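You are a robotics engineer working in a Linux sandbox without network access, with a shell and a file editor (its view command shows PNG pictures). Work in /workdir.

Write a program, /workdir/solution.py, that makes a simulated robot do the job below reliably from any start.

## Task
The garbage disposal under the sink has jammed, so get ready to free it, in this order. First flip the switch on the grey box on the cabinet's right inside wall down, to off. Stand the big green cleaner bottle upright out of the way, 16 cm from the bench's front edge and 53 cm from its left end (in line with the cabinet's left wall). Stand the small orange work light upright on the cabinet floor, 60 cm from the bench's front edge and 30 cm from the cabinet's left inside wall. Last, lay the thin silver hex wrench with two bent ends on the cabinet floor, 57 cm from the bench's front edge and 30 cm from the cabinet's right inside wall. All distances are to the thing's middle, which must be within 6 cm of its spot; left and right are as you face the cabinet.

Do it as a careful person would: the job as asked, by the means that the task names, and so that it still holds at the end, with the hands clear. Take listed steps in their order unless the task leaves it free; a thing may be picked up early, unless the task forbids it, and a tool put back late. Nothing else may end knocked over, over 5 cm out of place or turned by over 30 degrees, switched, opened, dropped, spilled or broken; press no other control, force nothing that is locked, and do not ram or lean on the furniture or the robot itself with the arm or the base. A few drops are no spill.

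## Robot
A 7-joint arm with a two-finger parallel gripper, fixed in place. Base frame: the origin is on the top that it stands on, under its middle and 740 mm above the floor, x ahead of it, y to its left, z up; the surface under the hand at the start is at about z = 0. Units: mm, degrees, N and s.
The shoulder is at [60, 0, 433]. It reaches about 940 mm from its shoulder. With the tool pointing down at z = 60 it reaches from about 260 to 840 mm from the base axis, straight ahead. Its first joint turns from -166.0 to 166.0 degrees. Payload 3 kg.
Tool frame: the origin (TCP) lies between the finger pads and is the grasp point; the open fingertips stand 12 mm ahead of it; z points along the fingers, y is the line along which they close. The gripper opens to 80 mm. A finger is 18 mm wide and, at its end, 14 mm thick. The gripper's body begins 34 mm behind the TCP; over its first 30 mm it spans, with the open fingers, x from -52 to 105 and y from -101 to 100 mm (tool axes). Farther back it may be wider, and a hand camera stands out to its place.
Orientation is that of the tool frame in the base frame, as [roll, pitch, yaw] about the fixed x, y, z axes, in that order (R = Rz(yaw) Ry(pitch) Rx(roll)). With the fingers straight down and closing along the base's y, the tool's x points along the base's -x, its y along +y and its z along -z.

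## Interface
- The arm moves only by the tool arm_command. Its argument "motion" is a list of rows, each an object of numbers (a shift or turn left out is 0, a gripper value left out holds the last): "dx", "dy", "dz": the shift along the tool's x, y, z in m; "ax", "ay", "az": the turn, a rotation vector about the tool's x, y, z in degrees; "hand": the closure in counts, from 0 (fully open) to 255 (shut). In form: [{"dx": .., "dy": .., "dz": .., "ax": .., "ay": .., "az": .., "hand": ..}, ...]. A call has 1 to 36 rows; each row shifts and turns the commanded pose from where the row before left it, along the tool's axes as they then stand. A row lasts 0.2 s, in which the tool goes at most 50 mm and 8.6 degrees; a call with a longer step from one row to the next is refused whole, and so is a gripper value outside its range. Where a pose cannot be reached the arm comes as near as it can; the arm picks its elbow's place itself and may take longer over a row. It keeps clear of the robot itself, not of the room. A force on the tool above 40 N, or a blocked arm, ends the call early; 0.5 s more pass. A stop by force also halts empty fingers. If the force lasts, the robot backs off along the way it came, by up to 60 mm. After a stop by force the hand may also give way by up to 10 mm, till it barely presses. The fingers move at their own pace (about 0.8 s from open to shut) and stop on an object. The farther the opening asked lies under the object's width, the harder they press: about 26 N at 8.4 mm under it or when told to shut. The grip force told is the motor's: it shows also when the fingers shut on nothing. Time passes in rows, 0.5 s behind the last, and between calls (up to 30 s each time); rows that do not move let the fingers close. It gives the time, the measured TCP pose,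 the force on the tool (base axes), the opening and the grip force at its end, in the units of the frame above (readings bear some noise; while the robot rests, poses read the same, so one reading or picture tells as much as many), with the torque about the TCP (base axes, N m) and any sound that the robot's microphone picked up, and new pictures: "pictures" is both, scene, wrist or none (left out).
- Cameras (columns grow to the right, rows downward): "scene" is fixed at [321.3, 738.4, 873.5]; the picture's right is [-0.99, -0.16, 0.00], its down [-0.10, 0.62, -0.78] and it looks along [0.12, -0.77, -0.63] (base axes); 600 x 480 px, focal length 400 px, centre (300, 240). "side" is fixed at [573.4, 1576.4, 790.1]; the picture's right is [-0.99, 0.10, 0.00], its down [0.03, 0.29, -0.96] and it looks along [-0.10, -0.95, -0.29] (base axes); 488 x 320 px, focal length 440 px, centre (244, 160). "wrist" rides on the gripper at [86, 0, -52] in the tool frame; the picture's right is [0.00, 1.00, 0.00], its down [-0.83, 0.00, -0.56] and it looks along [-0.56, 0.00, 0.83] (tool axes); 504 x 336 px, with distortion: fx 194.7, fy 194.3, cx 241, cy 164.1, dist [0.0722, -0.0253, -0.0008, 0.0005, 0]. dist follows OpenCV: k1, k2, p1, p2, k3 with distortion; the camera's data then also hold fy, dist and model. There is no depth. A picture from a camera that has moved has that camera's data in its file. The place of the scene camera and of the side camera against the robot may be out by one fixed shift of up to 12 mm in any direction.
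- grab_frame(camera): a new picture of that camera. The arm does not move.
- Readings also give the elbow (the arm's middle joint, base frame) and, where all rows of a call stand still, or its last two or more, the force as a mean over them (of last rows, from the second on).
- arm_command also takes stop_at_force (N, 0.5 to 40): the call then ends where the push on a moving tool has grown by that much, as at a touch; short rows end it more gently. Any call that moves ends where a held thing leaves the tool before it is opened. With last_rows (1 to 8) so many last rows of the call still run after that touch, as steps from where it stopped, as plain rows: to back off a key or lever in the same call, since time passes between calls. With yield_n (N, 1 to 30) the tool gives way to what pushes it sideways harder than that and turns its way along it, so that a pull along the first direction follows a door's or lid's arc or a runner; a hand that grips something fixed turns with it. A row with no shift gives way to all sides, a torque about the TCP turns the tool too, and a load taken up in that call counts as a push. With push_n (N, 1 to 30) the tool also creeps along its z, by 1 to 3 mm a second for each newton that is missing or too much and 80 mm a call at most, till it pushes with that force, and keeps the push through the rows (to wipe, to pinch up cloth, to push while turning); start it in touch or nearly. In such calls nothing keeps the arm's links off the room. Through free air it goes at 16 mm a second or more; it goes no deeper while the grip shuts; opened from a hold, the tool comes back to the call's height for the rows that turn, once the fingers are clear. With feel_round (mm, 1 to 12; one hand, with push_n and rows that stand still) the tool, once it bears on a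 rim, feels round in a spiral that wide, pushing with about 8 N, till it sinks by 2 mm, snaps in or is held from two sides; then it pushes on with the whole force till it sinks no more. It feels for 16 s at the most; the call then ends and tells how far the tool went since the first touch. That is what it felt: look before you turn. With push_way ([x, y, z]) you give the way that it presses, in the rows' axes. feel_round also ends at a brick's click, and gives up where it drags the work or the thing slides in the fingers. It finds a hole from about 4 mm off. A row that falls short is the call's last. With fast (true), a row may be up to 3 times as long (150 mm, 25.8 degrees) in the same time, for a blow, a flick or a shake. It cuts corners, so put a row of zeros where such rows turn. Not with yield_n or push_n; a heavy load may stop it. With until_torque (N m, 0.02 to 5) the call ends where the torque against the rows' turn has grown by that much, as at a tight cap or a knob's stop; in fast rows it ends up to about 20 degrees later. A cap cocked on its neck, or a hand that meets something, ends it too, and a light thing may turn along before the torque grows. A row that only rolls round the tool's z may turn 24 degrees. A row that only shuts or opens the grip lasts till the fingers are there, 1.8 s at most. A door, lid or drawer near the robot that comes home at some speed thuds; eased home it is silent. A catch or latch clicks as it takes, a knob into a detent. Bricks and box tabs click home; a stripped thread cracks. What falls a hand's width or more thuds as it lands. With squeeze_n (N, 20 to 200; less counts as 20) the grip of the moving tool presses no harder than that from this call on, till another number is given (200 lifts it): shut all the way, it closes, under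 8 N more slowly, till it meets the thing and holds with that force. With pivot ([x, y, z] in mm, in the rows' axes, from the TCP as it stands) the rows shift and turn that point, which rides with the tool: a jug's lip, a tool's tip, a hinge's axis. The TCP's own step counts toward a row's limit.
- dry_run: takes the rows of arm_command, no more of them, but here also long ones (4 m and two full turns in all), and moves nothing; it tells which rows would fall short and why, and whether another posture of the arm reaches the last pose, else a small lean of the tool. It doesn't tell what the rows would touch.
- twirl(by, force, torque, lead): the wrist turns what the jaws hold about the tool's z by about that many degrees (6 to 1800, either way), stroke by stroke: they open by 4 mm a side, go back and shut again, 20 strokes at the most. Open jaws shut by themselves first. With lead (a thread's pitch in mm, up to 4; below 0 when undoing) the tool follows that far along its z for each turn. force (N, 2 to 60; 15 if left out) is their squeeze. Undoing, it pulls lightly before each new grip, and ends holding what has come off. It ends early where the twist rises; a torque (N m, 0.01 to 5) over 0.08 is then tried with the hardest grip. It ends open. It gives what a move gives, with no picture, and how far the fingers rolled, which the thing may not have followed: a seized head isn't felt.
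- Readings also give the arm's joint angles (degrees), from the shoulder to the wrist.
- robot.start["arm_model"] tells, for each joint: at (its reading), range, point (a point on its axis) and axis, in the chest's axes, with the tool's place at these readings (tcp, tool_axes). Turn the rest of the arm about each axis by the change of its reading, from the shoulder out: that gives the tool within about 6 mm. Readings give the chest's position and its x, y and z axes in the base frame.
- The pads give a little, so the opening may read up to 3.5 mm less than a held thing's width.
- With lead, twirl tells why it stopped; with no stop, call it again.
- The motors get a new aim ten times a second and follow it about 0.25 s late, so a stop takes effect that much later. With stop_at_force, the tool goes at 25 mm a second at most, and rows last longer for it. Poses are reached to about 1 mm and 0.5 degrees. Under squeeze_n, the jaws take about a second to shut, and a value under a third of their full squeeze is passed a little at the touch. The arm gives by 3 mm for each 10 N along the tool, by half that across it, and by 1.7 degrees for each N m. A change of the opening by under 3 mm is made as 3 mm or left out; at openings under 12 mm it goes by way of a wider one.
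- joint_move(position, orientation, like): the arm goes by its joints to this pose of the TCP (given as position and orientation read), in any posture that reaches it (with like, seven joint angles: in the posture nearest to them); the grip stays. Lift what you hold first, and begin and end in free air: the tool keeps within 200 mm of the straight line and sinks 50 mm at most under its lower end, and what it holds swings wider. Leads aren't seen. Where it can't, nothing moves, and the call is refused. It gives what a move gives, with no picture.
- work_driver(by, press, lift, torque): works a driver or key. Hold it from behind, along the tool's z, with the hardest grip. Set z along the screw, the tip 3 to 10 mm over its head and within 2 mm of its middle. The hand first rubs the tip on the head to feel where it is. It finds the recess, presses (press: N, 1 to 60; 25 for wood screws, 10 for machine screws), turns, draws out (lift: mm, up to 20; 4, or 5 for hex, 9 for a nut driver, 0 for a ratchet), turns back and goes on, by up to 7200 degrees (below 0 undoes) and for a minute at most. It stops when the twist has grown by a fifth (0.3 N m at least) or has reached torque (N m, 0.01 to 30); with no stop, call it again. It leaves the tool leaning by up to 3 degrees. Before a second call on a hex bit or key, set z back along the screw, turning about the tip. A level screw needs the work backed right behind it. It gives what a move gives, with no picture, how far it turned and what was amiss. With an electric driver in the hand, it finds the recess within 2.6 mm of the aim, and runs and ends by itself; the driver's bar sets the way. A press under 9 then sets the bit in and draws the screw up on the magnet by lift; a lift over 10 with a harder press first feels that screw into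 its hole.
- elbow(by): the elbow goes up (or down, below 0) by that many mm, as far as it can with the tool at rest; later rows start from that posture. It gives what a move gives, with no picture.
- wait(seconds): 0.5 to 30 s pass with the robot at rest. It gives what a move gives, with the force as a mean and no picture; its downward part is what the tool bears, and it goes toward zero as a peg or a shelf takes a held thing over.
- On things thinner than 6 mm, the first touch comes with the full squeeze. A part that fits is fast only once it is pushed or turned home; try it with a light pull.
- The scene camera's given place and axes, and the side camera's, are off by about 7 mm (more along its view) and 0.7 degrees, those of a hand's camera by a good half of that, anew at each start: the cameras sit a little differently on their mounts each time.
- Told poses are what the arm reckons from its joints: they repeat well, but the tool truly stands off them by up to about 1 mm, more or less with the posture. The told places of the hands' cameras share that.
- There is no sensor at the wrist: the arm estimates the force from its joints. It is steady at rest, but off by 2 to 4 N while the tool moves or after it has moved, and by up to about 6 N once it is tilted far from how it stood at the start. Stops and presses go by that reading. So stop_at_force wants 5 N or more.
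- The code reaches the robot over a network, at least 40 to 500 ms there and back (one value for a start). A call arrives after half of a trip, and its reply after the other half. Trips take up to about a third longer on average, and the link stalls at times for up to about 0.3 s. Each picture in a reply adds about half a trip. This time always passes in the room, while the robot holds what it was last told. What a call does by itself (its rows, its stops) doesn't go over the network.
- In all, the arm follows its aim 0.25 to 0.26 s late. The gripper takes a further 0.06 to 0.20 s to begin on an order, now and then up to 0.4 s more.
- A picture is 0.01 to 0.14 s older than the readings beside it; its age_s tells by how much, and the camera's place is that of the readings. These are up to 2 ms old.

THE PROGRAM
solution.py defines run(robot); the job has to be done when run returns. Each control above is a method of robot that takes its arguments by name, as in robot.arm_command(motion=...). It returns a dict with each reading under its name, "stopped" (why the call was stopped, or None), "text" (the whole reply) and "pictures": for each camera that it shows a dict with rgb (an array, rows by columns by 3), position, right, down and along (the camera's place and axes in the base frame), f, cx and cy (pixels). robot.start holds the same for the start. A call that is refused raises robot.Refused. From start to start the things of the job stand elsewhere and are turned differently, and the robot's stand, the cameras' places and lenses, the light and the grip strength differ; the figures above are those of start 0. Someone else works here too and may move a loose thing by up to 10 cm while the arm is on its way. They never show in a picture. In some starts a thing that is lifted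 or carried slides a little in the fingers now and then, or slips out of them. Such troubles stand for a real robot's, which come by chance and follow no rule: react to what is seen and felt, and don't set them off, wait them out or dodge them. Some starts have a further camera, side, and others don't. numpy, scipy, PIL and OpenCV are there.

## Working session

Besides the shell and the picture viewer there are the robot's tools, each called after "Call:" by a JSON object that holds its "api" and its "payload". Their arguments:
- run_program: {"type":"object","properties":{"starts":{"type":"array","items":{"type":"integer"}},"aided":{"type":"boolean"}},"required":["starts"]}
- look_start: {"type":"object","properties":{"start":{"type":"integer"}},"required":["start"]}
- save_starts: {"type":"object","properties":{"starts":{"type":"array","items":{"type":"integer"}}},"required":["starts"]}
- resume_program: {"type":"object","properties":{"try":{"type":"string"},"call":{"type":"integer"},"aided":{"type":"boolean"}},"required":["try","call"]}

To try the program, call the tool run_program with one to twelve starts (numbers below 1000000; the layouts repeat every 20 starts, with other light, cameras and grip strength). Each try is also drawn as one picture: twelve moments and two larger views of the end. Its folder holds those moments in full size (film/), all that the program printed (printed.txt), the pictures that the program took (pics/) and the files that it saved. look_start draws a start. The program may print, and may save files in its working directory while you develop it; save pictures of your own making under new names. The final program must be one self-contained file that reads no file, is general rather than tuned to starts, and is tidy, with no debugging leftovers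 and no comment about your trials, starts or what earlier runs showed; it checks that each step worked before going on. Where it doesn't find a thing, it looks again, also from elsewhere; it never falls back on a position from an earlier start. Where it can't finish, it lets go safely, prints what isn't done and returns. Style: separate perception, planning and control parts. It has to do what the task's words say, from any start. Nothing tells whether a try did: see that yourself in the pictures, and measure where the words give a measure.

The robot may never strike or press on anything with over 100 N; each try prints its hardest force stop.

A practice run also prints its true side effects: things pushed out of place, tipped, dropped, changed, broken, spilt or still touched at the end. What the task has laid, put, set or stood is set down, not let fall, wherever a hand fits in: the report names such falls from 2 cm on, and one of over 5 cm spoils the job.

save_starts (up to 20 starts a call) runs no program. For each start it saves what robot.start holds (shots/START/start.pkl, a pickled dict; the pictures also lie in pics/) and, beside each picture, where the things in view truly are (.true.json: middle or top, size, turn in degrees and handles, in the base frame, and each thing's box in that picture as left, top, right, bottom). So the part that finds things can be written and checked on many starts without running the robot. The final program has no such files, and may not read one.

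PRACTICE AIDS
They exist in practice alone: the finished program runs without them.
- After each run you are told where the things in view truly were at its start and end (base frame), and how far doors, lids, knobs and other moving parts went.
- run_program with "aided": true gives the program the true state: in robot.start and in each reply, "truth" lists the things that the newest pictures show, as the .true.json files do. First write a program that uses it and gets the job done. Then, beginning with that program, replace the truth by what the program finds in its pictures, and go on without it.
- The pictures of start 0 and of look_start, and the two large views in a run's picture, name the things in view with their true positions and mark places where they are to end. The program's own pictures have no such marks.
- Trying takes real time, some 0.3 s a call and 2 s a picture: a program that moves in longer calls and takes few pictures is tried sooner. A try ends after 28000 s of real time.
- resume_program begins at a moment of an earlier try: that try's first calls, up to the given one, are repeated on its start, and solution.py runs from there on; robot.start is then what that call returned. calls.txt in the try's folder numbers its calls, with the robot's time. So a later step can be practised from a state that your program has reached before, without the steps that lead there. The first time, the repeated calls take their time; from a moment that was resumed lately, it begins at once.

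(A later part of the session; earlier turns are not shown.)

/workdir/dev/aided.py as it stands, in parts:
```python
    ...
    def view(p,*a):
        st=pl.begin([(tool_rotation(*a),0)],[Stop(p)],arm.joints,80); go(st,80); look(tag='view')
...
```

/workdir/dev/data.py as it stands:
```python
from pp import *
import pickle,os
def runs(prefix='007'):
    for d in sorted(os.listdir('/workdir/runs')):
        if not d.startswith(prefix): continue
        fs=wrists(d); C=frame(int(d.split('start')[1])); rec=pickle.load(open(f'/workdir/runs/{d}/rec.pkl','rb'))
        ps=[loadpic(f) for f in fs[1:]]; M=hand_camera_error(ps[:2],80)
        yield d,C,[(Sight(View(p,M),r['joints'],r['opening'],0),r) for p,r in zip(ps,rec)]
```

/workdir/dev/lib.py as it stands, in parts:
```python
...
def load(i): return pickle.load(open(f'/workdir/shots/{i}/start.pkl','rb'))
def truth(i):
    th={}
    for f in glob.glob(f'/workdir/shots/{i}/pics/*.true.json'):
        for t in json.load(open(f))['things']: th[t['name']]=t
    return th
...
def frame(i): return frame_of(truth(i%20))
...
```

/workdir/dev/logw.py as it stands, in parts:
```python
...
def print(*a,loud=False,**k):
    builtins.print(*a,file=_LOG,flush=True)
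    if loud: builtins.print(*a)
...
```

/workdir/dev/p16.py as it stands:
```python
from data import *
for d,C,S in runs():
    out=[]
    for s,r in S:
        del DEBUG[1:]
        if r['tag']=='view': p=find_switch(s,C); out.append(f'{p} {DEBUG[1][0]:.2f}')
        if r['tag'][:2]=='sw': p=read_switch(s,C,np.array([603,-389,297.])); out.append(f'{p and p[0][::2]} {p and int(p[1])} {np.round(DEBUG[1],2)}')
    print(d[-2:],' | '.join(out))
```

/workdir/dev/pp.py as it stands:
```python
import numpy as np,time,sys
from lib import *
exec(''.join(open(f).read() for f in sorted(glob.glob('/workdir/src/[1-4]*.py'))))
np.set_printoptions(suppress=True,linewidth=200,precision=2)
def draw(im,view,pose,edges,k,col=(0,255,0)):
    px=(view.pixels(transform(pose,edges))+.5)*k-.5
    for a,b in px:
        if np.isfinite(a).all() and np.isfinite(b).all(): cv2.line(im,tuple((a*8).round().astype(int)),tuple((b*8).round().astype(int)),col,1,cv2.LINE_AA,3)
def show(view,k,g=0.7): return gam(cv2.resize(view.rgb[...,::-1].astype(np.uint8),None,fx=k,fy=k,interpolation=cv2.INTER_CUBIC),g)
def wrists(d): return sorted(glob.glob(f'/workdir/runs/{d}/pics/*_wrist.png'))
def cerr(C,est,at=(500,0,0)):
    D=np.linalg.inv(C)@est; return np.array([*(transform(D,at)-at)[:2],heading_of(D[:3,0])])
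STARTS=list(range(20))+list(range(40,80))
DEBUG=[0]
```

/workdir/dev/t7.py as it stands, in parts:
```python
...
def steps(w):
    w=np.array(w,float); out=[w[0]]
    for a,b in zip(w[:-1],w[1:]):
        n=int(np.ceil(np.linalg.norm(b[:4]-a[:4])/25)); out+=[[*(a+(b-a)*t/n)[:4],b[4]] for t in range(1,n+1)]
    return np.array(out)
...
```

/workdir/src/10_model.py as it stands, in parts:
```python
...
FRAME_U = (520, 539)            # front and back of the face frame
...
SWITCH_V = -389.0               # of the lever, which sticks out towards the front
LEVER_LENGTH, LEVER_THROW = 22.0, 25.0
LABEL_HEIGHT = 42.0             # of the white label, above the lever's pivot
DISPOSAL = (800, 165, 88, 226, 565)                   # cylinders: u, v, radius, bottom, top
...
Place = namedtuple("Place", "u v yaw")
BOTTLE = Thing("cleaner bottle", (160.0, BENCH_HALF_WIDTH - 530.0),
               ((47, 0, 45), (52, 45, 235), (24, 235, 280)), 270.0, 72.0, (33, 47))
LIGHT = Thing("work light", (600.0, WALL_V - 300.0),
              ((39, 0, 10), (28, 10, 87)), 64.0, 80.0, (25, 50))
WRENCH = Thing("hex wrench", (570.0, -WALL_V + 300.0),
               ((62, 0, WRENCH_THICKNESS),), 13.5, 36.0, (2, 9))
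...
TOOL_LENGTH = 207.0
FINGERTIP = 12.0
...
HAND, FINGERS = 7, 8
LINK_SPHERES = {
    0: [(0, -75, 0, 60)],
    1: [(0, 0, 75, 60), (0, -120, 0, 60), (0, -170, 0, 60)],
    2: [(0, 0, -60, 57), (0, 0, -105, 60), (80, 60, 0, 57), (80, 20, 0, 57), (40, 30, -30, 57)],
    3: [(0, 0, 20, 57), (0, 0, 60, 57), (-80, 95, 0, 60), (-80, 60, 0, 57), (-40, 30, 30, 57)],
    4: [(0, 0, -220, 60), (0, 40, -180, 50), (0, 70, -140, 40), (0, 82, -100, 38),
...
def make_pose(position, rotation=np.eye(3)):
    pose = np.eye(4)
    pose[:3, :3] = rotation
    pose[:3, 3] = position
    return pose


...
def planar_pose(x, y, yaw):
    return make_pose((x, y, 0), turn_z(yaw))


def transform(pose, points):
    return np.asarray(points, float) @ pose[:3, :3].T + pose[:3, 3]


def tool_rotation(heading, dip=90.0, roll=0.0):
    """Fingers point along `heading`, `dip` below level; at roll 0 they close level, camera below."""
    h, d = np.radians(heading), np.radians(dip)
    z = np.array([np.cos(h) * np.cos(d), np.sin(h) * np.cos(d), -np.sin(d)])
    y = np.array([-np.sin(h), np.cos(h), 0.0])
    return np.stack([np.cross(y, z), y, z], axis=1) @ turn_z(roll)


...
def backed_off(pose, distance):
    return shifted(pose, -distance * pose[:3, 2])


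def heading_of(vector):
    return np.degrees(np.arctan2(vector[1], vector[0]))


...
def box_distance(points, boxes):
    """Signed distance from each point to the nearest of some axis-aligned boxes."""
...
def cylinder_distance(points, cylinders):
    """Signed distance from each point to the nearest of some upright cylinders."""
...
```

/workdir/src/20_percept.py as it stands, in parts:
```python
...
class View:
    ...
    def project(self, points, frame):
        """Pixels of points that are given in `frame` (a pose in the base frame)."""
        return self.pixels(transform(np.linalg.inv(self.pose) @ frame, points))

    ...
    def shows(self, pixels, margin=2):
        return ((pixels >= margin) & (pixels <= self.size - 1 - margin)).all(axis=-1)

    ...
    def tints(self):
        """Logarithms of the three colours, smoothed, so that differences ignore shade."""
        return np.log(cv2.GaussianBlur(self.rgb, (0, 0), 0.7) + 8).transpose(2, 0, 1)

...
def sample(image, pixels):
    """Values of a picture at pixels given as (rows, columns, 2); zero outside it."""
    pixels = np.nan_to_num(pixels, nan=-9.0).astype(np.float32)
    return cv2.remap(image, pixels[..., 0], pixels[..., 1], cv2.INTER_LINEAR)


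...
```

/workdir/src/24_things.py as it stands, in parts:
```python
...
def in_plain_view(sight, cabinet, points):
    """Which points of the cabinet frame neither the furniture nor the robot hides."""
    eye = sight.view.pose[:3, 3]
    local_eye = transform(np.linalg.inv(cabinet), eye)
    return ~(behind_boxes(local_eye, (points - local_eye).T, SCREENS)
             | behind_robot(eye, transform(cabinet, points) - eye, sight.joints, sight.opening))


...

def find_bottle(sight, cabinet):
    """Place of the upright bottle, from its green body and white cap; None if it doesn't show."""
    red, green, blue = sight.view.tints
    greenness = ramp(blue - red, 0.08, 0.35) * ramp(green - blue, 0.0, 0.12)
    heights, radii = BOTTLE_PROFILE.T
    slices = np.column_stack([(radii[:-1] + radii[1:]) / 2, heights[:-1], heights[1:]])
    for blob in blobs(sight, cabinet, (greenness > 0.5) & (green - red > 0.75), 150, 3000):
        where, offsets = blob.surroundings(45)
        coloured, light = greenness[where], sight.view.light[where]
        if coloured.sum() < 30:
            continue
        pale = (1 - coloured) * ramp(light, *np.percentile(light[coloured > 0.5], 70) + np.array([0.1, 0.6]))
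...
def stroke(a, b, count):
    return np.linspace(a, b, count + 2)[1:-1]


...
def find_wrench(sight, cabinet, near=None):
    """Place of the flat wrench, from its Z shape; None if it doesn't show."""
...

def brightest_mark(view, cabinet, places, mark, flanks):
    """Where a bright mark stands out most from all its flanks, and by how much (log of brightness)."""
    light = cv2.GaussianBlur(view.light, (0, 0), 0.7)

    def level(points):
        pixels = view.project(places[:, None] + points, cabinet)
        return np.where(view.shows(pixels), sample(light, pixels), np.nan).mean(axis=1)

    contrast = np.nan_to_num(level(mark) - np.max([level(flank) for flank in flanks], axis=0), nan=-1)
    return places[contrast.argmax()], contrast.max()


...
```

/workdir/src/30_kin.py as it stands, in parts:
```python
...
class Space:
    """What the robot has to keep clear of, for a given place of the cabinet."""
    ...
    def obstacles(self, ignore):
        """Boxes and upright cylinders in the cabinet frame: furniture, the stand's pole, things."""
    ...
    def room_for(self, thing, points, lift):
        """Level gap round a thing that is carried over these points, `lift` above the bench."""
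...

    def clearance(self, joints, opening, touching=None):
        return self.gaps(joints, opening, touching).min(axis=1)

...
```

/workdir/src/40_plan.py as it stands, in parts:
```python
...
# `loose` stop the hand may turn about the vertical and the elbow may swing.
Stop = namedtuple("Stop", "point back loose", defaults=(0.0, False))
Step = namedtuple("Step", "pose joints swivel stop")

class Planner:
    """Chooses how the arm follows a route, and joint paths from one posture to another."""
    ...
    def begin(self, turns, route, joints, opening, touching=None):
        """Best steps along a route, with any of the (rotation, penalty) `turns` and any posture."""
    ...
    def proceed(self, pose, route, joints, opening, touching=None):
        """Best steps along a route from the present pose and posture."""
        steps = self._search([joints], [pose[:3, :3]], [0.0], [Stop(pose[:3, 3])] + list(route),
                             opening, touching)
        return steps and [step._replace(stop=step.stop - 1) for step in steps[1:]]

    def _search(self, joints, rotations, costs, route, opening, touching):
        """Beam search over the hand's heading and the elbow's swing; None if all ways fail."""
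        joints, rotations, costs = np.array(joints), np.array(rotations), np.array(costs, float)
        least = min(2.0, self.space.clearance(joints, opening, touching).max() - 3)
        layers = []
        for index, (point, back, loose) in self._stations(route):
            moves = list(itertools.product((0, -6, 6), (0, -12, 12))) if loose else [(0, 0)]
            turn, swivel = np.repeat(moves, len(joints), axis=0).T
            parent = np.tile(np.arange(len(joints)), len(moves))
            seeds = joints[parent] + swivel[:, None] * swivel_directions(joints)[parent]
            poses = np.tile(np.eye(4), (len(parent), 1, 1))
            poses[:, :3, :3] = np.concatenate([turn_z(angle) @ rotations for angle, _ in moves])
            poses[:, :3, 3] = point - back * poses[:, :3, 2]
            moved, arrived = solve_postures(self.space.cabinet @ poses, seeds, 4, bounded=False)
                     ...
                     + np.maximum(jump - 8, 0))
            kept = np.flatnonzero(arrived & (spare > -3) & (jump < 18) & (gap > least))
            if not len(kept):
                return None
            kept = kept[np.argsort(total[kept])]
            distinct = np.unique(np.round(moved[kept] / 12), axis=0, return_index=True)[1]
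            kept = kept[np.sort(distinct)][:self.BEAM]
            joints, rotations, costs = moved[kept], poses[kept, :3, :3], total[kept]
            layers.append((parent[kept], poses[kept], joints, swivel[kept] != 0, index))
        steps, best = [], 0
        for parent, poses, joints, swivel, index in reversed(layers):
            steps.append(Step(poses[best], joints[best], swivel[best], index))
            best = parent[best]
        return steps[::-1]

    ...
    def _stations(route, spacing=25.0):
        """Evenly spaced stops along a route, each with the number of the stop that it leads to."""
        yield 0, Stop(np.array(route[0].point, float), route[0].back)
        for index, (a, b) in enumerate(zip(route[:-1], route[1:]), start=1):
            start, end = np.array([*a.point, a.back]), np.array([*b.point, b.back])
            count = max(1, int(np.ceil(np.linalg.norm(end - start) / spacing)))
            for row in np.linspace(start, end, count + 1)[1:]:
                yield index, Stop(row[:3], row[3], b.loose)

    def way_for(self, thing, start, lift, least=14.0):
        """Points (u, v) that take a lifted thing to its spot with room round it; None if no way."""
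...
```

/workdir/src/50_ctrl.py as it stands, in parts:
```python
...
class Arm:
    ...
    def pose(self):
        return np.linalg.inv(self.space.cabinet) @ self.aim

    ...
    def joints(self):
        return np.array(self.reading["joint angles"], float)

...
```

View /workdir/viz/a.png

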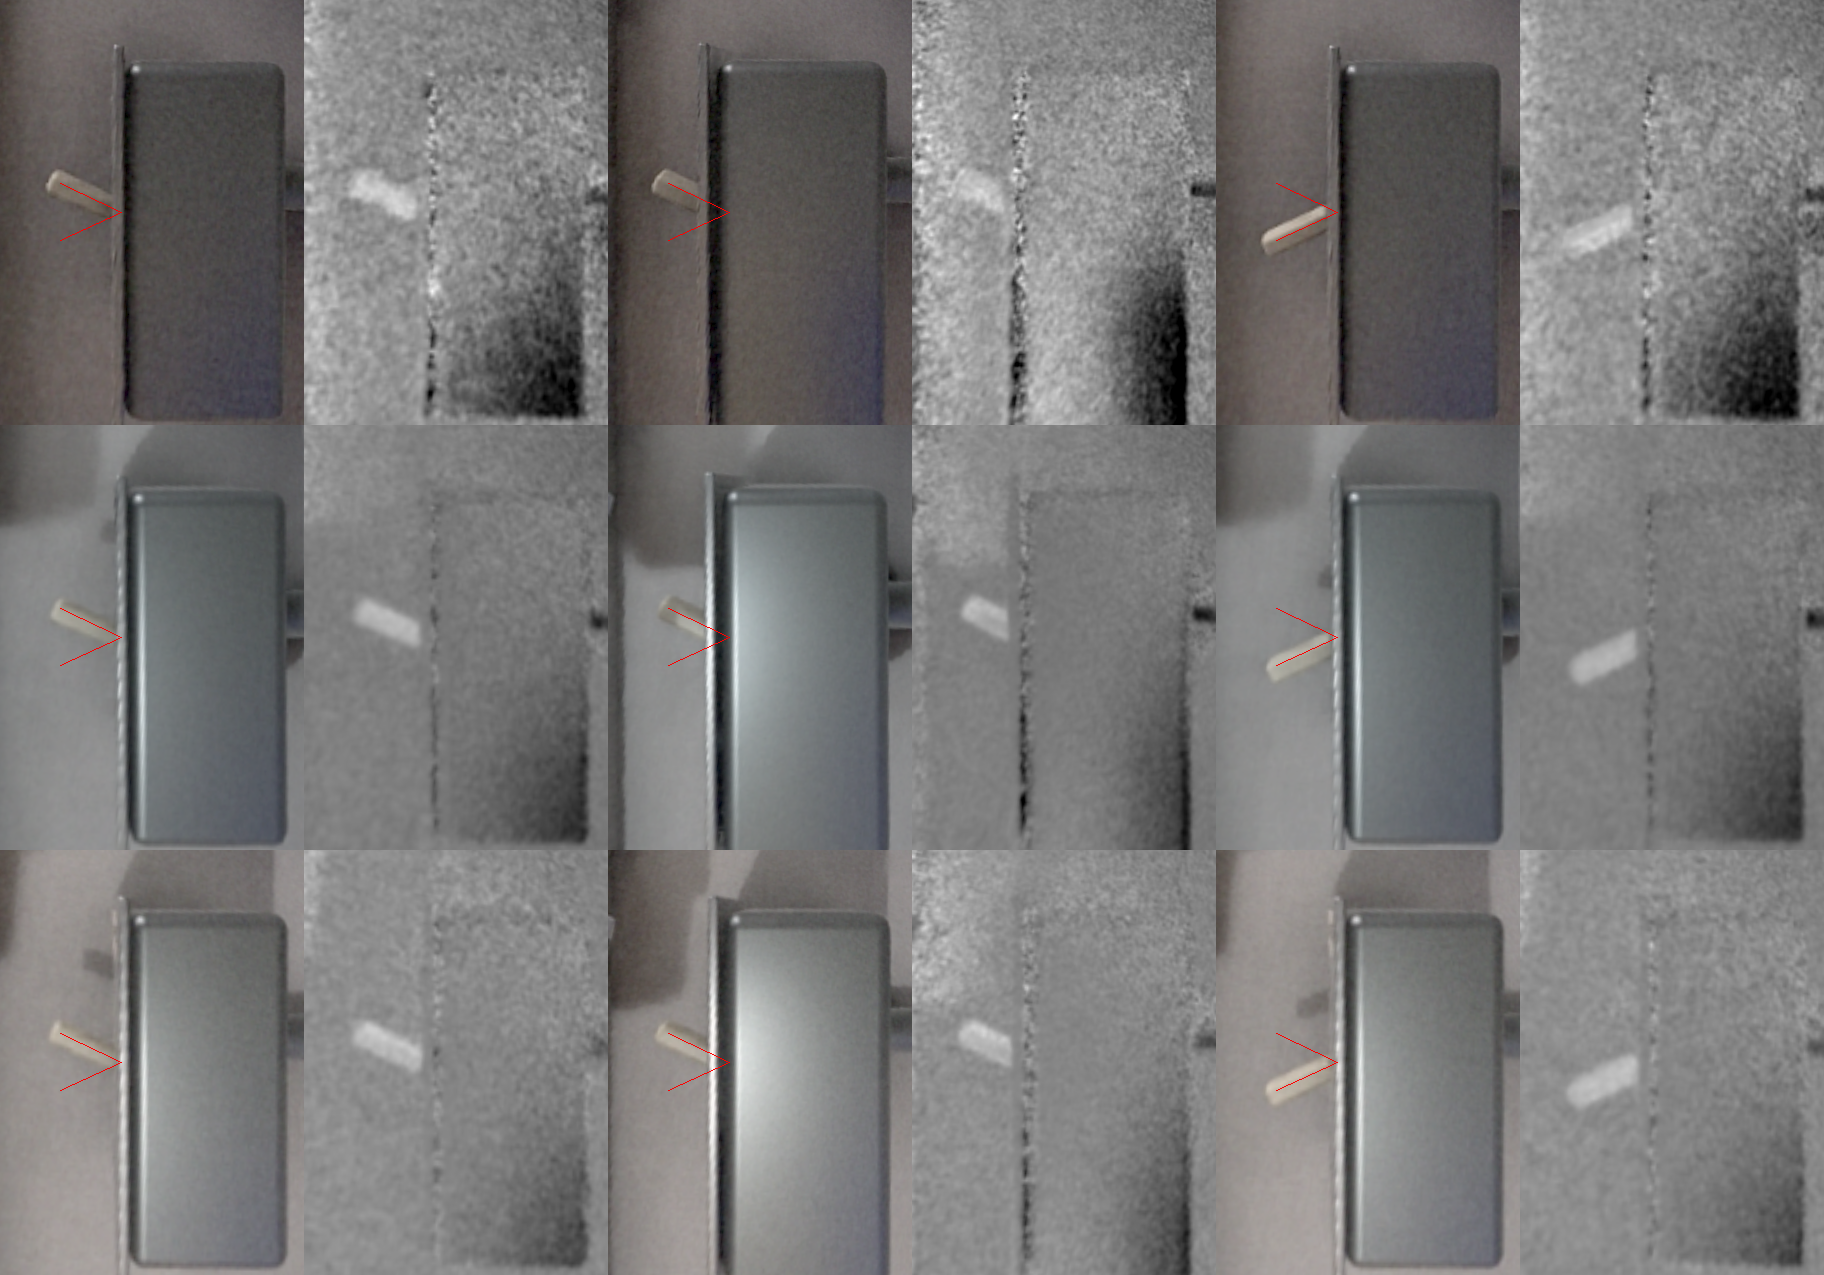

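```bash
cd /workdir && python - <<'E'
s=open('/workdir/src/24_things.py').read()
s=s[:s.index('def brightest_mark')]+'''def clearest_mark(view, layer, cabinet, places, mark, flanks):
    """At which of the places a mark rises most above all its flanks, and by how much."""
    def level(points):
        pixels = view.project(places[:, None] + points, cabinet)
        return np.where(view.shows(pixels), sample(layer, pixels), np.nan).mean(axis=1)

    contrast = np.nan_to_num(level(mark) - np.max([level(flank) for flank in flanks], axis=0), nan=-1)
    contrast[~in_plain_view(sight, cabinet, places)] = -1
    return places[contrast.argmax()], contrast.max()


def switch_places(us, zs):
    return np.stack(np.meshgrid(us, [SWITCH_V], zs), axis=-1).reshape(-1, 3)


def find_switch(sight, cabinet):
    """Pivot of the switch on the right wall, from the white label above it; None if it doesn't show."""
    places = switch_places(np.arange(FRAME_U[1] + 10, 850, 2.0), np.arange(120, 480, 2.0))
    row = LABEL + stroke((0, -26, 0), (0, 26, 0), 6)
    label = np.concatenate([row + (0, 0, z) for z in (-4, 0, 4)])
    flanks = [row + (0, 0, 13), row - (0, 0, 13), LABEL + [(0, -34, 0)], LABEL + [(0, 34, 0)]]
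    pivot, contrast = clearest_mark(sight, sight.view.light, cabinet, places, label, flanks)
    if DEBUG: DEBUG.append((float(contrast),))
    return pivot if contrast > 0.22 else None


def read_switch(sight, cabinet, near):
    """Pivot of the cream lever, seen from its side, and whether it is up; None if it doesn't show."""
    span = np.arange(-20, 20, 0.5)
    places = switch_places(near[0] + span, near[2] + span)
    yellow = cv2.GaussianBlur(sight.view.tints[1] - sight.view.tints[2], (0, 0), 1.0)
    fits = []
    for tilt in np.radians([LEVER_THROW, -LEVER_THROW]):
        along, across = np.array([(-np.cos(tilt), 0, np.sin(tilt)), (np.sin(tilt), 0, np.cos(tilt))])
        axis = stroke(2 * along, (LEVER_LENGTH + 2) * along, 10)
        lever = np.concatenate([axis + side * across for side in (-2.5, 0, 2.5)])
        flanks = [axis + 7 * across, axis - 7 * across,
                  (LEVER_LENGTH + 5) * along + stroke(-5 * across, 5 * across, 4)]
        fits.append(clearest_mark(sight, yellow, cabinet, places, lever, flanks))
    up = fits[0][1] > fits[1][1]
    pivot, contrast = fits[0 if up else 1]
    if DEBUG: DEBUG.append([float(f[1]) for f in fits])
    return (pivot, up) if contrast > 0.05 else None
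'''
s=s.replace('''def clearest_mark(view, layer, cabinet, places, mark, flanks):
    """At which of the places a mark rises most above all its flanks, and by how much."""
    def level(points):
        pixels = view.project(places[:, None] + points, cabinet)
        return np.where(view.shows(pixels),''','''def clearest_mark(sight, layer, cabinet, places, mark, flanks):
    """At which of the places a mark rises most above all its flanks, and by how much."""
    def level(points):
        pixels = sight.view.project(places[:, None] + points, cabinet)
        return np.where(sight.view.shows(pixels),''')
open('/workdir/src/24_things.py','w').write(s)
s=open('/workdir/src/10_model.py').read()
s=s.replace("LEVER_LENGTH, LEVER_THROW = 22.0, 25.0","LEVER_LENGTH, LEVER_THROW = 25.0, 25.0").replace("LABEL_HEIGHT = 42.0             # of the white label, above the lever's pivot","LABEL = np.array([-3, 0, 43.0])  # middle of the white label, from the lever's pivot")
open('/workdir/src/10_model.py','w').write(s)
E
cd dev && export OMP_NUM_THREADS=1 && time python p16.py
```

```text
24 [ 599. -389.  302.] 0.57 | None -1.00 | [599. 300.] 1 [0.1  0.04] | None None [0.05 0.03] | [592.  296.5] 0 [0.04 0.06] | [596. 298.] 0 [0.03 0.06] | [ 601. -389.  300.] 0.67 | None -1.00
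25 [ 593. -389.  300.] 0.61 | None -1.00 | [600.5 298.5] 1 [0.09 0.03] | None None [0.05 0.03] | None None [0.03 0.04] | [600.  298.5] 0 [0.03 0.08] | [ 593. -389.  300.] 0.59 | None -1.00
28 [ 595. -389.  304.] 0.60 | None -1.00 | [601. 300.] 1 [0.09 0.03] | None None [0.04 0.03] | [595.  297.5] 0 [0.03 0.05] | [597.5 299.5] 0 [0.02 0.07] | [ 593. -389.  304.] 0.62 | None -1.00
29 [ 603. -389.  300.] 0.63 | None -1.00 | [599.  299.5] 1 [0.09 0.03] | None None [0.04 0.03] | [592.5 296.5] 0 [0.03 0.06] | [599.  299.5] 0 [0.02 0.09] | [ 601. -389.  302.] 0.51 | None -1.00
31 [ 595. -389.  302.] 0.45 | None -1.00 | [601.  298.5] 1 [0.09 0.03] | [598.  300.5] 1 [0.06 0.03] | [596.  297.5] 0 [0.02 0.06] | [601.5 299.5] 0 [0.02 0.09] | [ 597. -389.  300.] 0.38 | None -1.00
32 [ 599. -389.  298.] 0.51 | None -1.00 | [600.5 299. ] 1 [0.1  0.03] | [595. 301.] 1 [0.06 0.03] | [590.5 295. ] 0 [0.02 0.05] | [600. 299.] 0 [0.03 0.08] | [ 597. -389.  298.] 0.56 | None -1.00
33 [ 603. -389.  300.] 0.58 | None -1.00 | [599.5 300. ] 1 [0.09 0.03] | None None [0.04 0.03] | None None [0.03 0.04] | [600. 300.] 0 [0.03 0.09] | [ 603. -389.  300.] 0.61 | None -1.00
34 [ 595. -389.  302.] 0.60 | None -1.00 | [600.5 300. ] 1 [0.09 0.03] | None None [0.03 0.02] | None None [0.03 0.04] | [600.5 300.5] 0 [0.02 0.07] | [ 599. -389.  300.] 0.66 | None -1.00
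35 [ 601. -389.  300.] 0.60 | None -1.00 | [600.  298.5] 1 [0.1  0.03] | [598. 298.] 1 [0.08 0.03] | [597.5 297.5] 0 [0.03 0.08] | [600.  298.5] 0 [0.03 0.1 ] | [ 601. -389.  300.] 0.63 | None -1.00
36 [ 599. -389.  300.] 0.48 | None -1.00 | [600.5 300. ] 1 [0.09 0.03] | [598.5 300.5] 1 [0.07 0.03] | [596.5 298.5] 0 [0.02 0.07] | [601. 300.] 0 [0.02 0.09] | [ 599. -389.  300.] 0.45 | None -1.00
real	0m28.863s
user	0m25.781s
sys	0m3.316s
```

```bash
cd /workdir && python - <<'E'
s=open('/workdir/src/24_things.py').read()
s=s.replace("axis + 7 * across, axis - 7 * across","axis + 9 * across, axis - 9 * across").replace("(LEVER_LENGTH + 5) * along","(LEVER_LENGTH + 6) * along").replace("for side in (-2.5, 0, 2.5)","for side in (-2, 0, 2)").replace("stroke(2 * along, (LEVER_LENGTH + 2) * along, 10)","stroke(3 * along, (LEVER_LENGTH + 1) * along, 10)")
s=s.replace("yellow = cv2.GaussianBlur(sight.view.tints[1] - sight.view.tints[2], (0, 0), 1.0)","red, green, blue = sight.view.tints\n    yellow = (red + green) / 2 - blue")
open('/workdir/src/24_things.py','w').write(s)
E
cd dev && export OMP_NUM_THREADS=1 && time python p16.py | cut -d'|' -f3-6
```

```text
 [600.  299.5] 1 [0.12 0.06] | [586.5 303. ] 1 [0.05 0.04] | [594.  295.5] 0 [0.05 0.07] | [602.5 299.5] 0 [0.05 0.09] 
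 [601. 298.] 1 [0.12 0.05] | None None [0.05 0.04] | [589.5 293.5] 0 [0.03 0.05] | [601.  297.5] 0 [0.04 0.09] 
 [601.5 298.5] 1 [0.12 0.05] | None None [0.05 0.04] | [595.5 295.5] 0 [0.04 0.07] | [599.5 298. ] 0 [0.04 0.08] 
 [600.  298.5] 1 [0.11 0.05] | [589.5 302. ] 1 [0.05 0.04] | [592.5 295.5] 0 [0.04 0.08] | [600.  298.5] 0 [0.04 0.1 ] 
 [601. 299.] 1 [0.12 0.05] | [598.5 299.5] 1 [0.08 0.06] | [596.  298.5] 0 [0.05 0.08] | [600.5 299. ] 0 [0.04 0.11] 
 [600.5 299. ] 1 [0.12 0.04] | [595. 300.] 1 [0.07 0.04] | [591.5 294. ] 0 [0.03 0.07] | [600.5 298. ] 0 [0.04 0.1 ] 
 [600. 299.] 1 [0.11 0.05] | None None [0.05 0.04] | [589.5 293.5] 0 [0.03 0.05] | [601.5 299. ] 0 [0.04 0.1 ] 
 [601. 299.] 1 [0.12 0.05] | None None [0.02 0.03] | None None [0.03 0.04] | [602. 300.] 0 [0.04 0.08] 
 [600. 298.] 1 [0.14 0.05] | [598.5 298. ] 1 [0.1  0.05] | [597.  295.5] 0 [0.05 0.1 ] | [600. 297.] 0 [0.05 0.12] 
 [601.  300.5] 1 [0.11 0.04] | [599.5 301. ] 1 [0.08 0.05] | [597. 299.] 0 [0.04 0.08] | [602.5 300. ] 0 [0.04 0.1 ] 
real	0m25.022s
user	0m22.418s
sys	0m2.833s
```

```bash
cd /workdir && grep -h "lift" runs/00[67]*/log.txt | cut -c1-150 | awk '{print}' | grep -v "wrench\|work light" | head -30; grep -h "^path" runs/007*/log.txt | sort | uniq -c | sort -k4 -n -r | head -5; grep -A12 -m1 "LOST" runs/007*/log.txt | cut -c1-220 | head -5; grep -h -B8 -A3 "held thing" runs/00[67]*/log.txt | cut -c1-230
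```

```text
cleaner bottle lift 40 [[570.0, 310.0], [510.0, 310.0], [250.0, 440.0], [160.0, 440.0]] (42, np.int64(6), np.float64(16.0)) 1.2
cleaner bottle lift 40 [[580.0, 270.0], [510.0, 200.0], [470.0, 180.0], [390.0, 180.0], [350.0, 200.0], [310.0, 240.0], [260.0, 340.0], [160.0, 440.0]
cleaner bottle lift 40 [[600.0, 310.0], [510.0, 220.0], [470.0, 200.0], [400.0, 200.0], [340.0, 230.0], [320.0, 250.0], [290.0, 310.0], [160.0, 440.0]
cleaner bottle lift 40 [[590.0, 290.0], [590.0, 260.0], [560.0, 190.0], [530.0, 160.0], [470.0, 130.0], [420.0, 130.0], [380.0, 150.0], [320.0, 210.0]
cleaner bottle lift 40 [[570.0, 250.0], [520.0, 200.0], [480.0, 180.0], [410.0, 180.0], [350.0, 210.0], [330.0, 230.0], [290.0, 310.0], [160.0, 440.0]
cleaner bottle lift 40 [[560.0, 230.0], [500.0, 170.0], [460.0, 150.0], [390.0, 150.0], [330.0, 180.0], [310.0, 200.0], [220.0, 380.0], [160.0, 440.0]
cleaner bottle lift 40 [[570.0, 310.0], [490.0, 310.0], [230.0, 440.0], [160.0, 440.0]] (42, np.int64(6), np.float64(16.0)) 1.0
cleaner bottle lift 40 [[590.0, 320.0], [540.0, 320.0], [460.0, 360.0], [390.0, 380.0], [270.0, 440.0], [160.0, 440.0]] (42, np.int64(4), np.float64(1
cleaner bottle lift 40 [[580.0, 320.0], [540.0, 320.0], [460.0, 360.0], [390.0, 380.0], [270.0, 440.0], [160.0, 440.0]] (42, np.int64(4), np.float64(1
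cleaner bottle lift 40 [[590.0, 320.0], [560.0, 320.0], [430.0, 370.0], [400.0, 370.0], [260.0, 440.0], [160.0, 440.0]] (43, np.int64(0), np.float64(1
cleaner bottle lift 40 [[570.0, 310.0], [490.0, 310.0], [230.0, 440.0], [160.0, 440.0]] (42, np.int64(5), np.float64(16.0)) 1.5
cleaner bottle lift 40 [[570.0, 310.0], [490.0, 310.0], [230.0, 440.0], [160.0, 440.0]] (42, np.int64(4), np.float64(15.0)) 1.0
cleaner bottle lift 40 [[570.0, 310.0], [490.0, 310.0], [230.0, 440.0], [160.0, 440.0]] (42, np.int64(2), np.float64(15.0)) 1.7
cleaner bottle lift 40 [[580.0, 270.0], [580.0, 240.0], [560.0, 200.0], [520.0, 160.0], [480.0, 140.0], [410.0, 140.0], [370.0, 160.0], [330.0, 200.0]
cleaner bottle lift 40 [[590.0, 320.0], [520.0, 320.0], [260.0, 440.0], [160.0, 440.0]] (41, np.int64(5), np.float64(15.0)) 1.6
cleaner bottle lift 40 [[550.0, 190.0], [510.0, 150.0], [470.0, 130.0], [410.0, 130.0], [370.0, 150.0], [320.0, 200.0], [240.0, 360.0], [160.0, 440.0]
cleaner bottle lift 40 [[570.0, 250.0], [540.0, 220.0], [500.0, 200.0], [430.0, 200.0], [370.0, 230.0], [160.0, 440.0]] (47, np.int64(6), np.float64(1
cleaner bottle lift 40 [[590.0, 320.0], [550.0, 320.0], [450.0, 370.0], [390.0, 380.0], [270.0, 440.0], [160.0, 440.0]] (43, np.int64(6), np.float64(1
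      1 path 4 1.4
      1 path 5 1.1
      1 path 5 0.9
      2 path 4 0.7
      1 path 3 0.7
runs/007_start25/log.txt:LOST cleaner bottle 38
runs/007_start25/log.txt-39 arm_c t 58.6 [690.8, 340.2, 305.2] q [-116, -60, 111, 124, -161, 45, 43] F [1.0, 2.3, -0.3] w 79.7 0.2  
runs/007_start25/log.txt-41 arm_c t 60.6 [629.6, 304.6, 307.9] q [-105, -56, 108, 138, -159, 49, 42] F [2.0, 2.2, -1.8] w 79.7 0.0  
runs/007_start25/log.txt-43 arm_c t 62.4 [630.1, 304.7, 307.8] q [-105, -56, 108, 138, -159, 49, 42] F [2.0, 2.2, -1.6] w 71.7 0.1  
runs/007_start25/log.txt-cleaner bottle lift 40 [[580.0, 320.0], [540.0, 320.0], [460.0, 360.0], [390.0, 380.0], [270.0, 440.0], [160.0, 440.0]] (42, np.int64(4), np.float64(18.0)) 1.7
      20 disposal switch [ 588. -389.  294.] 45 None -25.0 rel [ 28. -35. -44.]
21 arm_c t 31.3 [539.5, -319.9, 338.6] q [-32, -13, -37, 161, -129, 60, -119] F [1.4, 1.3, 1.8] w 0.0 23.0  
23 arm_c t 33.4 [539.5, -320.1, 338.4] q [-32, -13, -37, 160, -129, 60, -119] F [1.4, 1.3, 1.4] w 72.3 0.0  
cleaner bottle lift 40 [[590.0, 320.0], [540.0, 320.0], [460.0, 360.0], [390.0, 380.0], [270.0, 440.0], [160.0, 440.0]] (42, np.int64(4), np.float64(15.0)) 1.6
path 3 0.2
32 arm_c t 49.7 [678.7, 329.6, 272.0] q [-116, -62, 114, 127, -157, 49, 43] F [1.3, 1.8, -0.1] w 72.3 0.1  
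34 arm_c t 51.9 [722.5, 355.0, 269.8] q [-124, -65, 116, 116, -158, 45, 43] F [1.2, 1.8, -0.1] w 72.3 0.1  
35 arm_c t 54.1 [722.0, 354.8, 270.2] q [-124, -65, 116, 116, -158, 45, 43] F [1.4, 0.5, 0.1] w 41.9 30.0  
37 arm_c t 56.4 [690.9, 340.1, 305.5] q [-116, -60, 111, 125, -161, 46, 43] F [1.2, 1.7, -1.6] w 0.0 24.8 ['stopped in row 6: the held thing left the tool; the commanded pose is now the measured one'] 
      38 green cleaner bottle [712. 355. 138.] 142 0 None rel [  21.   15. -168.]
      38 steel sink stopper [731. 270.  11.] -92 0 None rel [  40.  -70. -294.]
LOST cleaner bottle 38
--
      20 disposal switch [ 587. -389.  294.] 0 None -25.0 rel [ 27. -35. -44.]
21 arm_c t 25.2 [539.8, -320.1, 338.2] q [-26, -18, 20, 167, -109, 57, -116] F [1.3, 0.5, 3.9] w 0.0 20.3  
23 arm_c t 26.9 [540.1, -320.0, 338.1] q [-26, -18, 20, 167, -108, 57, -117] F [0.2, 2.4, 4.1] w 71.7 0.0  
cleaner bottle lift 40 [[570.0, 310.0], [490.0, 310.0], [230.0, 440.0], [160.0, 440.0]] (42, np.int64(5), np.float64(16.0)) 1.5
path 3 0.1
31 arm_c t 38.8 [678.3, 329.8, 271.6] q [89, 41, -41, 118, -152, 51, 10] F [-0.4, 1.2, 1.1] w 71.7 0.1  
33 arm_c t 40.5 [722.0, 354.9, 269.9] q [84, 47, -40, 106, -153, 46, 11] F [-0.7, 0.4, 0.7] w 71.7 0.1  
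34 arm_c t 42.3 [722.3, 354.5, 269.8] q [83, 47, -40, 107, -153, 46, 12] F [-0.5, 0.2, 0.6] w 42.2 27.9  
36 arm_c t 43.9 [705.6, 347.0, 301.3] q [86, 41, -42, 112, -153, 46, 9] F [3.0, 0.0, -0.2] w 0.0 21.0 ['stopped in row 4: the held thing left the tool; the commanded pose is now the measured one'] 
LOST cleaner bottle 37
38 arm_c t 45.6 [705.6, 347.2, 301.4] q [86, 41, -42, 112, -153, 46, 9] F [3.1, -0.3, -0.2] w 80.0 0.1  
40 arm_c t 47.1 [644.9, 312.2, 303.7] q [93, 32, -44, 126, -152, 53, 6] F [2.1, 1.4, -0.7] w 80.0 0.0  
--
      73 work light [500. 181.  41.] -139 0 None rel [  56.  -72. -123.]
MOVED at 100 work light 73
74 arm_c t 101.4 [444.1, 253.5, 164.0] q [103, 23, -43, 145, 42, 23, -17] F [-0.1, 0.1, -0.8] w 80.0 0.0  
work light lift 40 [[580.0, 140.0], [600.0, 140.0]] (19, np.int64(0), np.float64(49.0)) 0.7
path 2 0.0
78 arm_c t 105.9 [500.2, 180.9, 114.2] q [91, 33, -38, 142, 63, 22, -46] F [0.3, -0.2, 0.0] w 80.0 0.1  
80 arm_c t 107.9 [499.9, 180.2, 63.8] q [84, 41, -30, 137, 74, 20, -54] F [0.4, 0.3, -0.6] w 80.0 0.0  
81 arm_c t 109.5 [499.6, 180.9, 63.6] q [84, 41, -30, 137, 74, 20, -54] F [-0.4, 1.0, -0.1] w 30.0 37.9  
83 arm_c t 112.3 [551.2, 154.4, 103.8] q [83, 38, -38, 138, 64, 25, -52] F [-0.7, -0.1, -1.4] w 0.0 27.6 ['stopped in row 10: the held thing left the tool; the commanded pose is now the measured one'] 
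      84 work light [525. 172.  41.] -138 0 None rel [-26.  18. -63.]
LOST work light 84
85 arm_c t 114.5 [551.0, 154.5, 103.9] q [83, 38, -38, 138, 64, 25, -52] F [-0.6, 0.0, -1.5] w 80.0 0.0  
```

```bash
cd /workdir && python - <<'E'
s=open('/workdir/src/24_things.py').read()
s=s.replace('''    span = np.arange(-20, 20, 0.5)
    places = switch_places(near[0] + span, near[2] + span)
''','''    places = switch_places(near[0] + np.arange(-14, 14, 0.5), near[2] + np.arange(-8, 8, 0.5))
''')
s=s.replace("def find_bottle(sight, cabinet):","def find_bottle(sight, cabinet):")
s+='''

def find_thing(thing, sight, cabinet, near=None):
    if thing is WRENCH:
        return find_wrench(sight, cabinet, near)
    return (find_bottle if thing is BOTTLE else find_light)(sight, cabinet)
'''
open('/workdir/src/24_things.py','w').write(s)

s=open('/workdir/src/30_kin.py').read()
s=s.replace('''    def clearance(self''','''    def hand_gap(self, pose, touching):
        """Gap round the hand's body at a pose in the cabinet frame, whatever the arm does."""
        spheres = np.array(LINK_SPHERES[HAND] + [(0, 0, -TOOL_LENGTH, 55), (0, 0, -140, 48)], float)
        centres = transform(pose, spheres[:, :3])
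        boxes, cylinders = self.obstacles(touching)
        return (np.minimum(box_distance(centres, boxes), cylinder_distance(centres, cylinders))
                - spheres[:, 3]).min()

    def clearance(self''')
open('/workdir/src/30_kin.py','w').write(s)

s=open('/workdir/src/40_plan.py').read()
s=s.replace('''Stop = namedtuple("Stop", "point back loose", defaults=(0.0, False))
Step = namedtuple("Step", "pose joints swivel stop")''','''Stop = namedtuple("Stop", "phase point back loose", defaults=(0.0, False))
Step = namedtuple("Step", "phase pose joints swivel")''')
s=s.replace('''[Stop(pose[:3, 3])] + list(route),
                             opening, touching)
        return steps and [step._replace(stop=step.stop - 1) for step in steps[1:]]''','''[Stop("here", pose[:3, 3]), *route],
                             opening, touching)
        return steps and steps[1:]''')
s=s.replace("for index, (point, back, loose) in self._stations(route):","for phase, point, back, loose in self._stations(route):")
s=s.replace("swivel[kept] != 0, index))","swivel[kept] != 0, phase))").replace("for parent, poses, joints, swivel, index in reversed(layers):\n            steps.append(Step(poses[best], joints[best], swivel[best], index))","for parent, poses, joints, swivel, phase in reversed(layers):\n            steps.append(Step(phase, poses[best], joints[best], swivel[best]))")
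s=s.replace('''        """Evenly spaced stops along a route, each with the number of the stop that it leads to."""
        yield 0, Stop(np.array(route[0].point, float), route[0].back)
        for index, (a, b) in enumerate(zip(route[:-1], route[1:]), start=1):''','''        """Evenly spaced stops along a route."""
        yield route[0]._replace(point=np.array(route[0].point, float))
        for a, b in zip(route[:-1], route[1:]):''').replace("yield index, Stop(row[:3], row[3], b.loose)","yield b._replace(point=row[:3], back=row[3])")
open('/workdir/src/40_plan.py','w').write(s)
E
cat > src/45_routes.py <<'E'
# Places for the TCP, and headings of the hand, from which the hand camera overlooks the work.
CABINET_VIEW = ((330, 0, 500), 0)
BENCH_VIEW = ((250, 280, 480), 90)
VIEWPOINTS = (CABINET_VIEW, BENCH_VIEW, ((330, 230, 420), 10), ((370, -170, 420), -30),
              ((300, 120, 400), 50))
SWITCH_TURN = tool_rotation(-65, 15, 90)
LIFTS = (40.0, 105.0)           # over the clutter; over the work light, if there is no way round it


def switch_route(pivot, depth):
    """The shut fingertips come in over the lever and press it down to `depth` above its pivot."""
    offsets = (("hover", (-55, 59, 35)), ("near", (-35, 24, 35)), ("near", (-16, -11, 35)),
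               ("press", (-16, -11, depth)))
    return [Stop(phase, pivot + offset, FINGERTIP) for phase, offset in offsets]


def grip_point(thing, place, along):
    """Where the TCP takes a thing, `along` its length from its middle."""
    return transform(planar_pose(*place), (along, 0, thing.grip_height))


def grip_turns(space, thing, place):
    """Rotations of the hand that can take a thing, each with a penalty.

    The tall bottle is taken by its cap from the side, the low things from above.
    """
    if thing is not BOTTLE:
        return [(tool_rotation(place.yaw + turn), 20 * (turn % 180 > 0))
                for turn in range(0, 360, 90 if thing is LIGHT else 180)]
    point = grip_point(thing, place, 0)
    outward = heading_of(point[:2] - space.shoulder)
    turns = [tool_rotation(heading, 2, 180) for heading in np.arange(outward - 90, outward + 91, 3)]
    gaps = np.array([min(space.hand_gap(backed_off(make_pose(point, turn), back), thing) for back in (0, 50, 100))
                     for turn in turns])
    roomy = np.flatnonzero(gaps > min(30, gaps.max() - 6))
    return [(turns[index], 0) for index in roomy[::len(roomy) // 10 + 1]]


def fetch_route(planner, thing, place, along, lift):
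    """From in front of a thing to its spot and away again; None if something bars the way."""
    point, up = grip_point(thing, place, along), np.array([0, 0, 1.0])
    way = planner.way_for(thing, point[:2], lift)
    if way is None:
        return None
    spot = np.array([*thing.spot, thing.grip_height])
    return [Stop("hover", point, 100), Stop("near", point, 50), Stop("grip", point),
            Stop("carry", point + lift * up),
            *(Stop("carry", (u, v, thing.grip_height + lift), loose=True) for u, v in way),
            Stop("lower", spot - 2 * up),
            Stop("leave", spot, 45), Stop("leave", spot + (60 if thing is BOTTLE else 10) * up, 80)]


def phase_of(steps, phase):
    return [step for step in steps if step.phase == phase]
E
cat > dev/t10.py <<'E'
from pp import *
rng=np.random.default_rng(int(sys.argv[1])); th=truth(0)
def places(i):
    C=frame(i); t=truth(i); Ci=np.linalg.inv(C); y0=heading_of(C[:3,0]); out={}
    for n,x in(('green cleaner bottle',BOTTLE),('work light',LIGHT),('offset hex wrench',WRENCH)):
        c=transform(Ci,t[n]['centre']); out[x]=Place(c[0],c[1],0 if x is BOTTLE else t[n]['yaw']-y0)
    return C,out
for i in range(int(sys.argv[1]),20,2):
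  for k in range(4):
    C,P=places(i); sp=Space(C); sp.places=P; pl=Planner(sp)
    q=pl.begin([(tool_rotation(0),0)],[Stop('v',(330,0,500))],np.array(load(i)['joint angles']),80)[0].joints
    while k:
        d=rng.uniform(-100,100,2); p=Place(722+d[0],355+d[1],0)
        if 40<np.hypot(*d)<100 and sp.room_for(BOTTLE,np.array([[p.u,p.v,0]]),0)[0]>5 and np.hypot(p.u-730,p.v-273)>80: P[BOTTLE]=p; break
    p=P[BOTTLE]; t=time.time(); turns=grip_turns(sp,BOTTLE,p); st=None
    for lift in LIFTS:
        r=fetch_route(pl,BOTTLE,p,0,lift); st=r and pl.begin(turns,r,q,72,BOTTLE)
        if st: break
    print(i,np.round(p[:2]),[round(heading_of(t[0][:,2])) for t in turns],lift,bool(r),st and (round(heading_of(st[0].pose[:3,2])),len(st),int(sum(x.swivel for x in st)),float(sp.clearance([x.joints for x in st],72,BOTTLE).min().round())),round(time.time()-t,1))
E
cd dev && export OMP_NUM_THREADS=1 && (python t10.py 0 > o1.txt 2>&1 & python t10.py 1 > o2.txt 2>&1; wait; cat o1.txt o2.txt)
```

```text
0 [722. 355.] [25, 28, 31, 34, 37] 40.0 True (28, 41, 0, 14.0) 3.2
0 [682. 340.] [26, 29, 32, 35] 40.0 True (29, 38, 0, 32.0) 2.7
0 [667. 380.] [53, 56, 59, 62] 105.0 True None 0.7
0 [640. 371.] [63, 66, 69] 40.0 True (69, 38, 3, 2.0) 1.9
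2 [722. 355.] [25, 28, 31, 34, 37] 40.0 True (28, 48, 0, 14.0) 3.9
2 [774. 354.] [13, 16, 19, 22] 105.0 True None 0.9
2 [675. 363.] [46, 49, 52] 105.0 True None 0.6
2 [774. 358.] [16, 19, 22, 25] 105.0 True None 0.8
4 [722. 355.] [25, 28, 31, 34, 37] 40.0 True (25, 40, 3, 11.0) 2.9
4 [647. 313.] [17, 23, 29, 35, 41] 40.0 True (17, 36, 1, 30.0) 2.8
4 [784. 367.] [23, 26, 29] 105.0 True None 0.7
4 [680. 338.] [26, 29, 32, 35] 40.0 True (26, 38, 3, 30.0) 2.7
6 [722. 355.] [24, 27, 30, 33, 36] 40.0 True (24, 48, 0, 10.0) 3.7
6 [786. 380.] [29, 32, 35] 105.0 True None 0.3
6 [661. 360.] [49, 52, 55, 58] 40.0 True (49, 46, 10, 6.0) 2.2
6 [657. 333.] [26, 29, 32, 35, 38, 41, 44, 47] 40.0 True (26, 44, 0, 29.0) 2.4
8 [722. 355.] [25, 28, 31, 34, 37] 40.0 True (28, 41, 0, 15.0) 2.8
8 [640. 334.] [40, 43, 46, 49, 52, 55, 58, 61] 105.0 True None 1.0
8 [764. 347.] [7, 10, 13, 16] 40.0 True (13, 42, 0, 3.0) 2.2
8 [641. 371.] [60, 63, 66, 69] 40.0 True (69, 39, 2, 4.0) 2.0
10 [722. 355.] [25, 28, 31, 34, 37] 40.0 True (28, 48, 2, 6.0) 3.8
10 [782. 351.] [7, 10, 13, 16, 19] 105.0 True None 1.0
10 [785. 376.] [29, 32, 35] 105.0 True None 0.6
10 [791. 340.] [0, 3, 6] 105.0 True None 0.7
12 [722. 355.] [24, 27, 30, 33, 36] 40.0 True (24, 50, 0, 10.0) 3.8
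12 [656. 333.] [29, 32, 35, 38, 41, 44, 47] 40.0 True (29, 47, 0, 31.0) 3.6
12 [773. 343.] [0, 3, 6, 9, 12] 105.0 True None 1.1
12 [780. 366.] [22, 25, 28] 105.0 True None 0.5
14 [722. 355.] [24, 27, 30, 33, 36] 40.0 True (24, 51, 0, 10.0) 3.8
14 [666. 367.] [49, 52, 55, 58] 40.0 True (49, 51, 9, 4.0) 3.0
14 [671. 370.] [46, 49, 52, 55, 58] 105.0 True None 0.8
14 [649. 318.] [20, 26, 32, 38, 44] 40.0 True (20, 48, 0, 32.0) 3.4
16 [722. 355.] [25, 28, 31, 34, 37] 40.0 True (25, 41, 3, 11.0) 3.1
16 [786. 372.] [26, 29, 32] 105.0 True None 0.6
16 [639. 326.] [31, 37, 43, 49, 55, 61] 40.0 True (31, 37, 5, 28.0) 2.4
16 [657. 372.] [60, 63] 105.0 True None 0.4
18 [722. 355.] [25, 28, 31, 34, 37] 40.0 True (25, 46, 3, 11.0) 3.2
18 [644. 380.] [64, 67, 70] 105.0 True None 0.6
18 [761. 372.] [30, 33, 36] 105.0 True None 0.5
18 [769. 359.] [17, 20, 23, 26, 29] 105.0 True None 0.8
1 [722. 355.] [25, 28, 31, 34, 37] 40.0 True (28, 40, 2, 6.0) 2.5
1 [684. 340.] [26, 29, 32, 35] 40.0 True (26, 38, 2, 25.0) 2.3
1 [788. 337.] [0, 3] 105.0 True None 0.4
1 [773. 363.] [20, 23, 26, 29] 105.0 True None 0.6
3 [722. 355.] [25, 28, 31, 34, 37] 40.0 True (25, 49, 6, 11.0) 3.3
3 [683. 346.] [30, 33, 36, 39] 40.0 True (30, 49, 7, 25.0) 3.2
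3 [649. 336.] [37, 40, 43, 46, 49, 52, 55, 58] 105.0 True None 1.0
3 [630. 361.] [55, 58, 61, 64, 67, 70, 73] 40.0 True (73, 48, 6, 17.0) 3.0
5 [722. 355.] [24, 27, 30, 33, 36] 40.0 True (24, 41, 1, 10.0) 2.8
5 [790. 357.] [12, 15, 18, 21] 105.0 True None 0.7
5 [665. 383.] [59, 62] 105.0 True None 0.3
5 [652. 351.] [49, 52, 55, 58, 61] 105.0 True None 1.5
7 [722. 355.] [25, 28, 31, 34, 37] 40.0 True (28, 50, 2, 12.0) 3.8
7 [674. 339.] [29, 32, 35] 40.0 True (29, 47, 1, 28.0) 3.3
7 [643. 382.] [66, 69] 105.0 True None 0.4
7 [644. 296.] [5, 11, 17, 23, 29, 35, 41] 40.0 True (11, 45, 0, 40.0) 3.5
9 [722. 355.] [25, 28, 31, 34, 37] 40.0 True (28, 40, 2, 6.0) 2.8
9 [685. 370.] [46, 49, 52] 105.0 True None 0.5
9 [637. 353.] [51, 54, 57, 60, 63, 66, 69] 105.0 True None 1.1
9 [660. 333.] [27, 30, 33, 36, 39, 42, 45] 40.0 True (27, 37, 0, 25.0) 1.9
11 [722. 355.] [25, 28, 31, 34, 37] 40.0 True (28, 40, 1, 15.0) 2.0
11 [625. 354.] [51, 54, 57, 60, 63, 66, 69, 72] 40.0 True (72, 36, 1, 23.0) 1.8
11 [772. 344.] [1, 4, 7, 10, 13] 105.0 True None 0.6
11 [792. 376.] [26, 29, 32, 35] 105.0 True None 0.4
13 [722. 355.] [24, 27, 30, 33, 36] 40.0 True (24, 39, 1, 10.0) 1.8
13 [783. 381.] [32, 35, 38] 105.0 True None 0.4
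13 [627. 344.] [47, 50, 53, 56, 59, 62, 65, 68, 71] 40.0 True (71, 35, 1, 9.0) 2.0
13 [648. 300.] [9, 15, 21, 27, 33, 39] 40.0 True (15, 36, 0, 30.0) 2.7
15 [722. 355.] [25, 28, 31, 34, 37] 40.0 True (25, 45, 3, 11.0) 3.3
15 [780. 376.] [29, 32, 35] 105.0 True None 0.5
15 [653. 357.] [50, 53, 56, 59, 62] 105.0 True None 0.8
15 [660. 362.] [53, 56, 59] 105.0 True None 0.6
17 [722. 355.] [24, 27, 30, 33, 36] 40.0 True (24, 48, 0, 10.0) 3.4
17 [646. 327.] [30, 33, 36, 39, 42, 45, 48, 51, 54] 40.0 True (30, 44, 1, 32.0) 3.3
17 [641. 375.] [63, 66, 69] 105.0 True None 0.7
17 [653. 332.] [29, 32, 35, 38, 41, 44, 47, 50] 40.0 True (29, 44, 0, 31.0) 3.4
19 [722. 355.] [24, 27, 30, 33, 36] 40.0 True (24, 40, 1, 10.0) 3.0
19 [665. 338.] [29, 32, 35, 38, 41, 44] 40.0 True (29, 37, 2, 25.0) 2.3
19 [648. 332.] [33, 36, 39, 42, 45, 48, 51, 54] 105.0 True None 1.8
19 [677. 365.] [45, 48, 51] 105.0 True None 0.6
```

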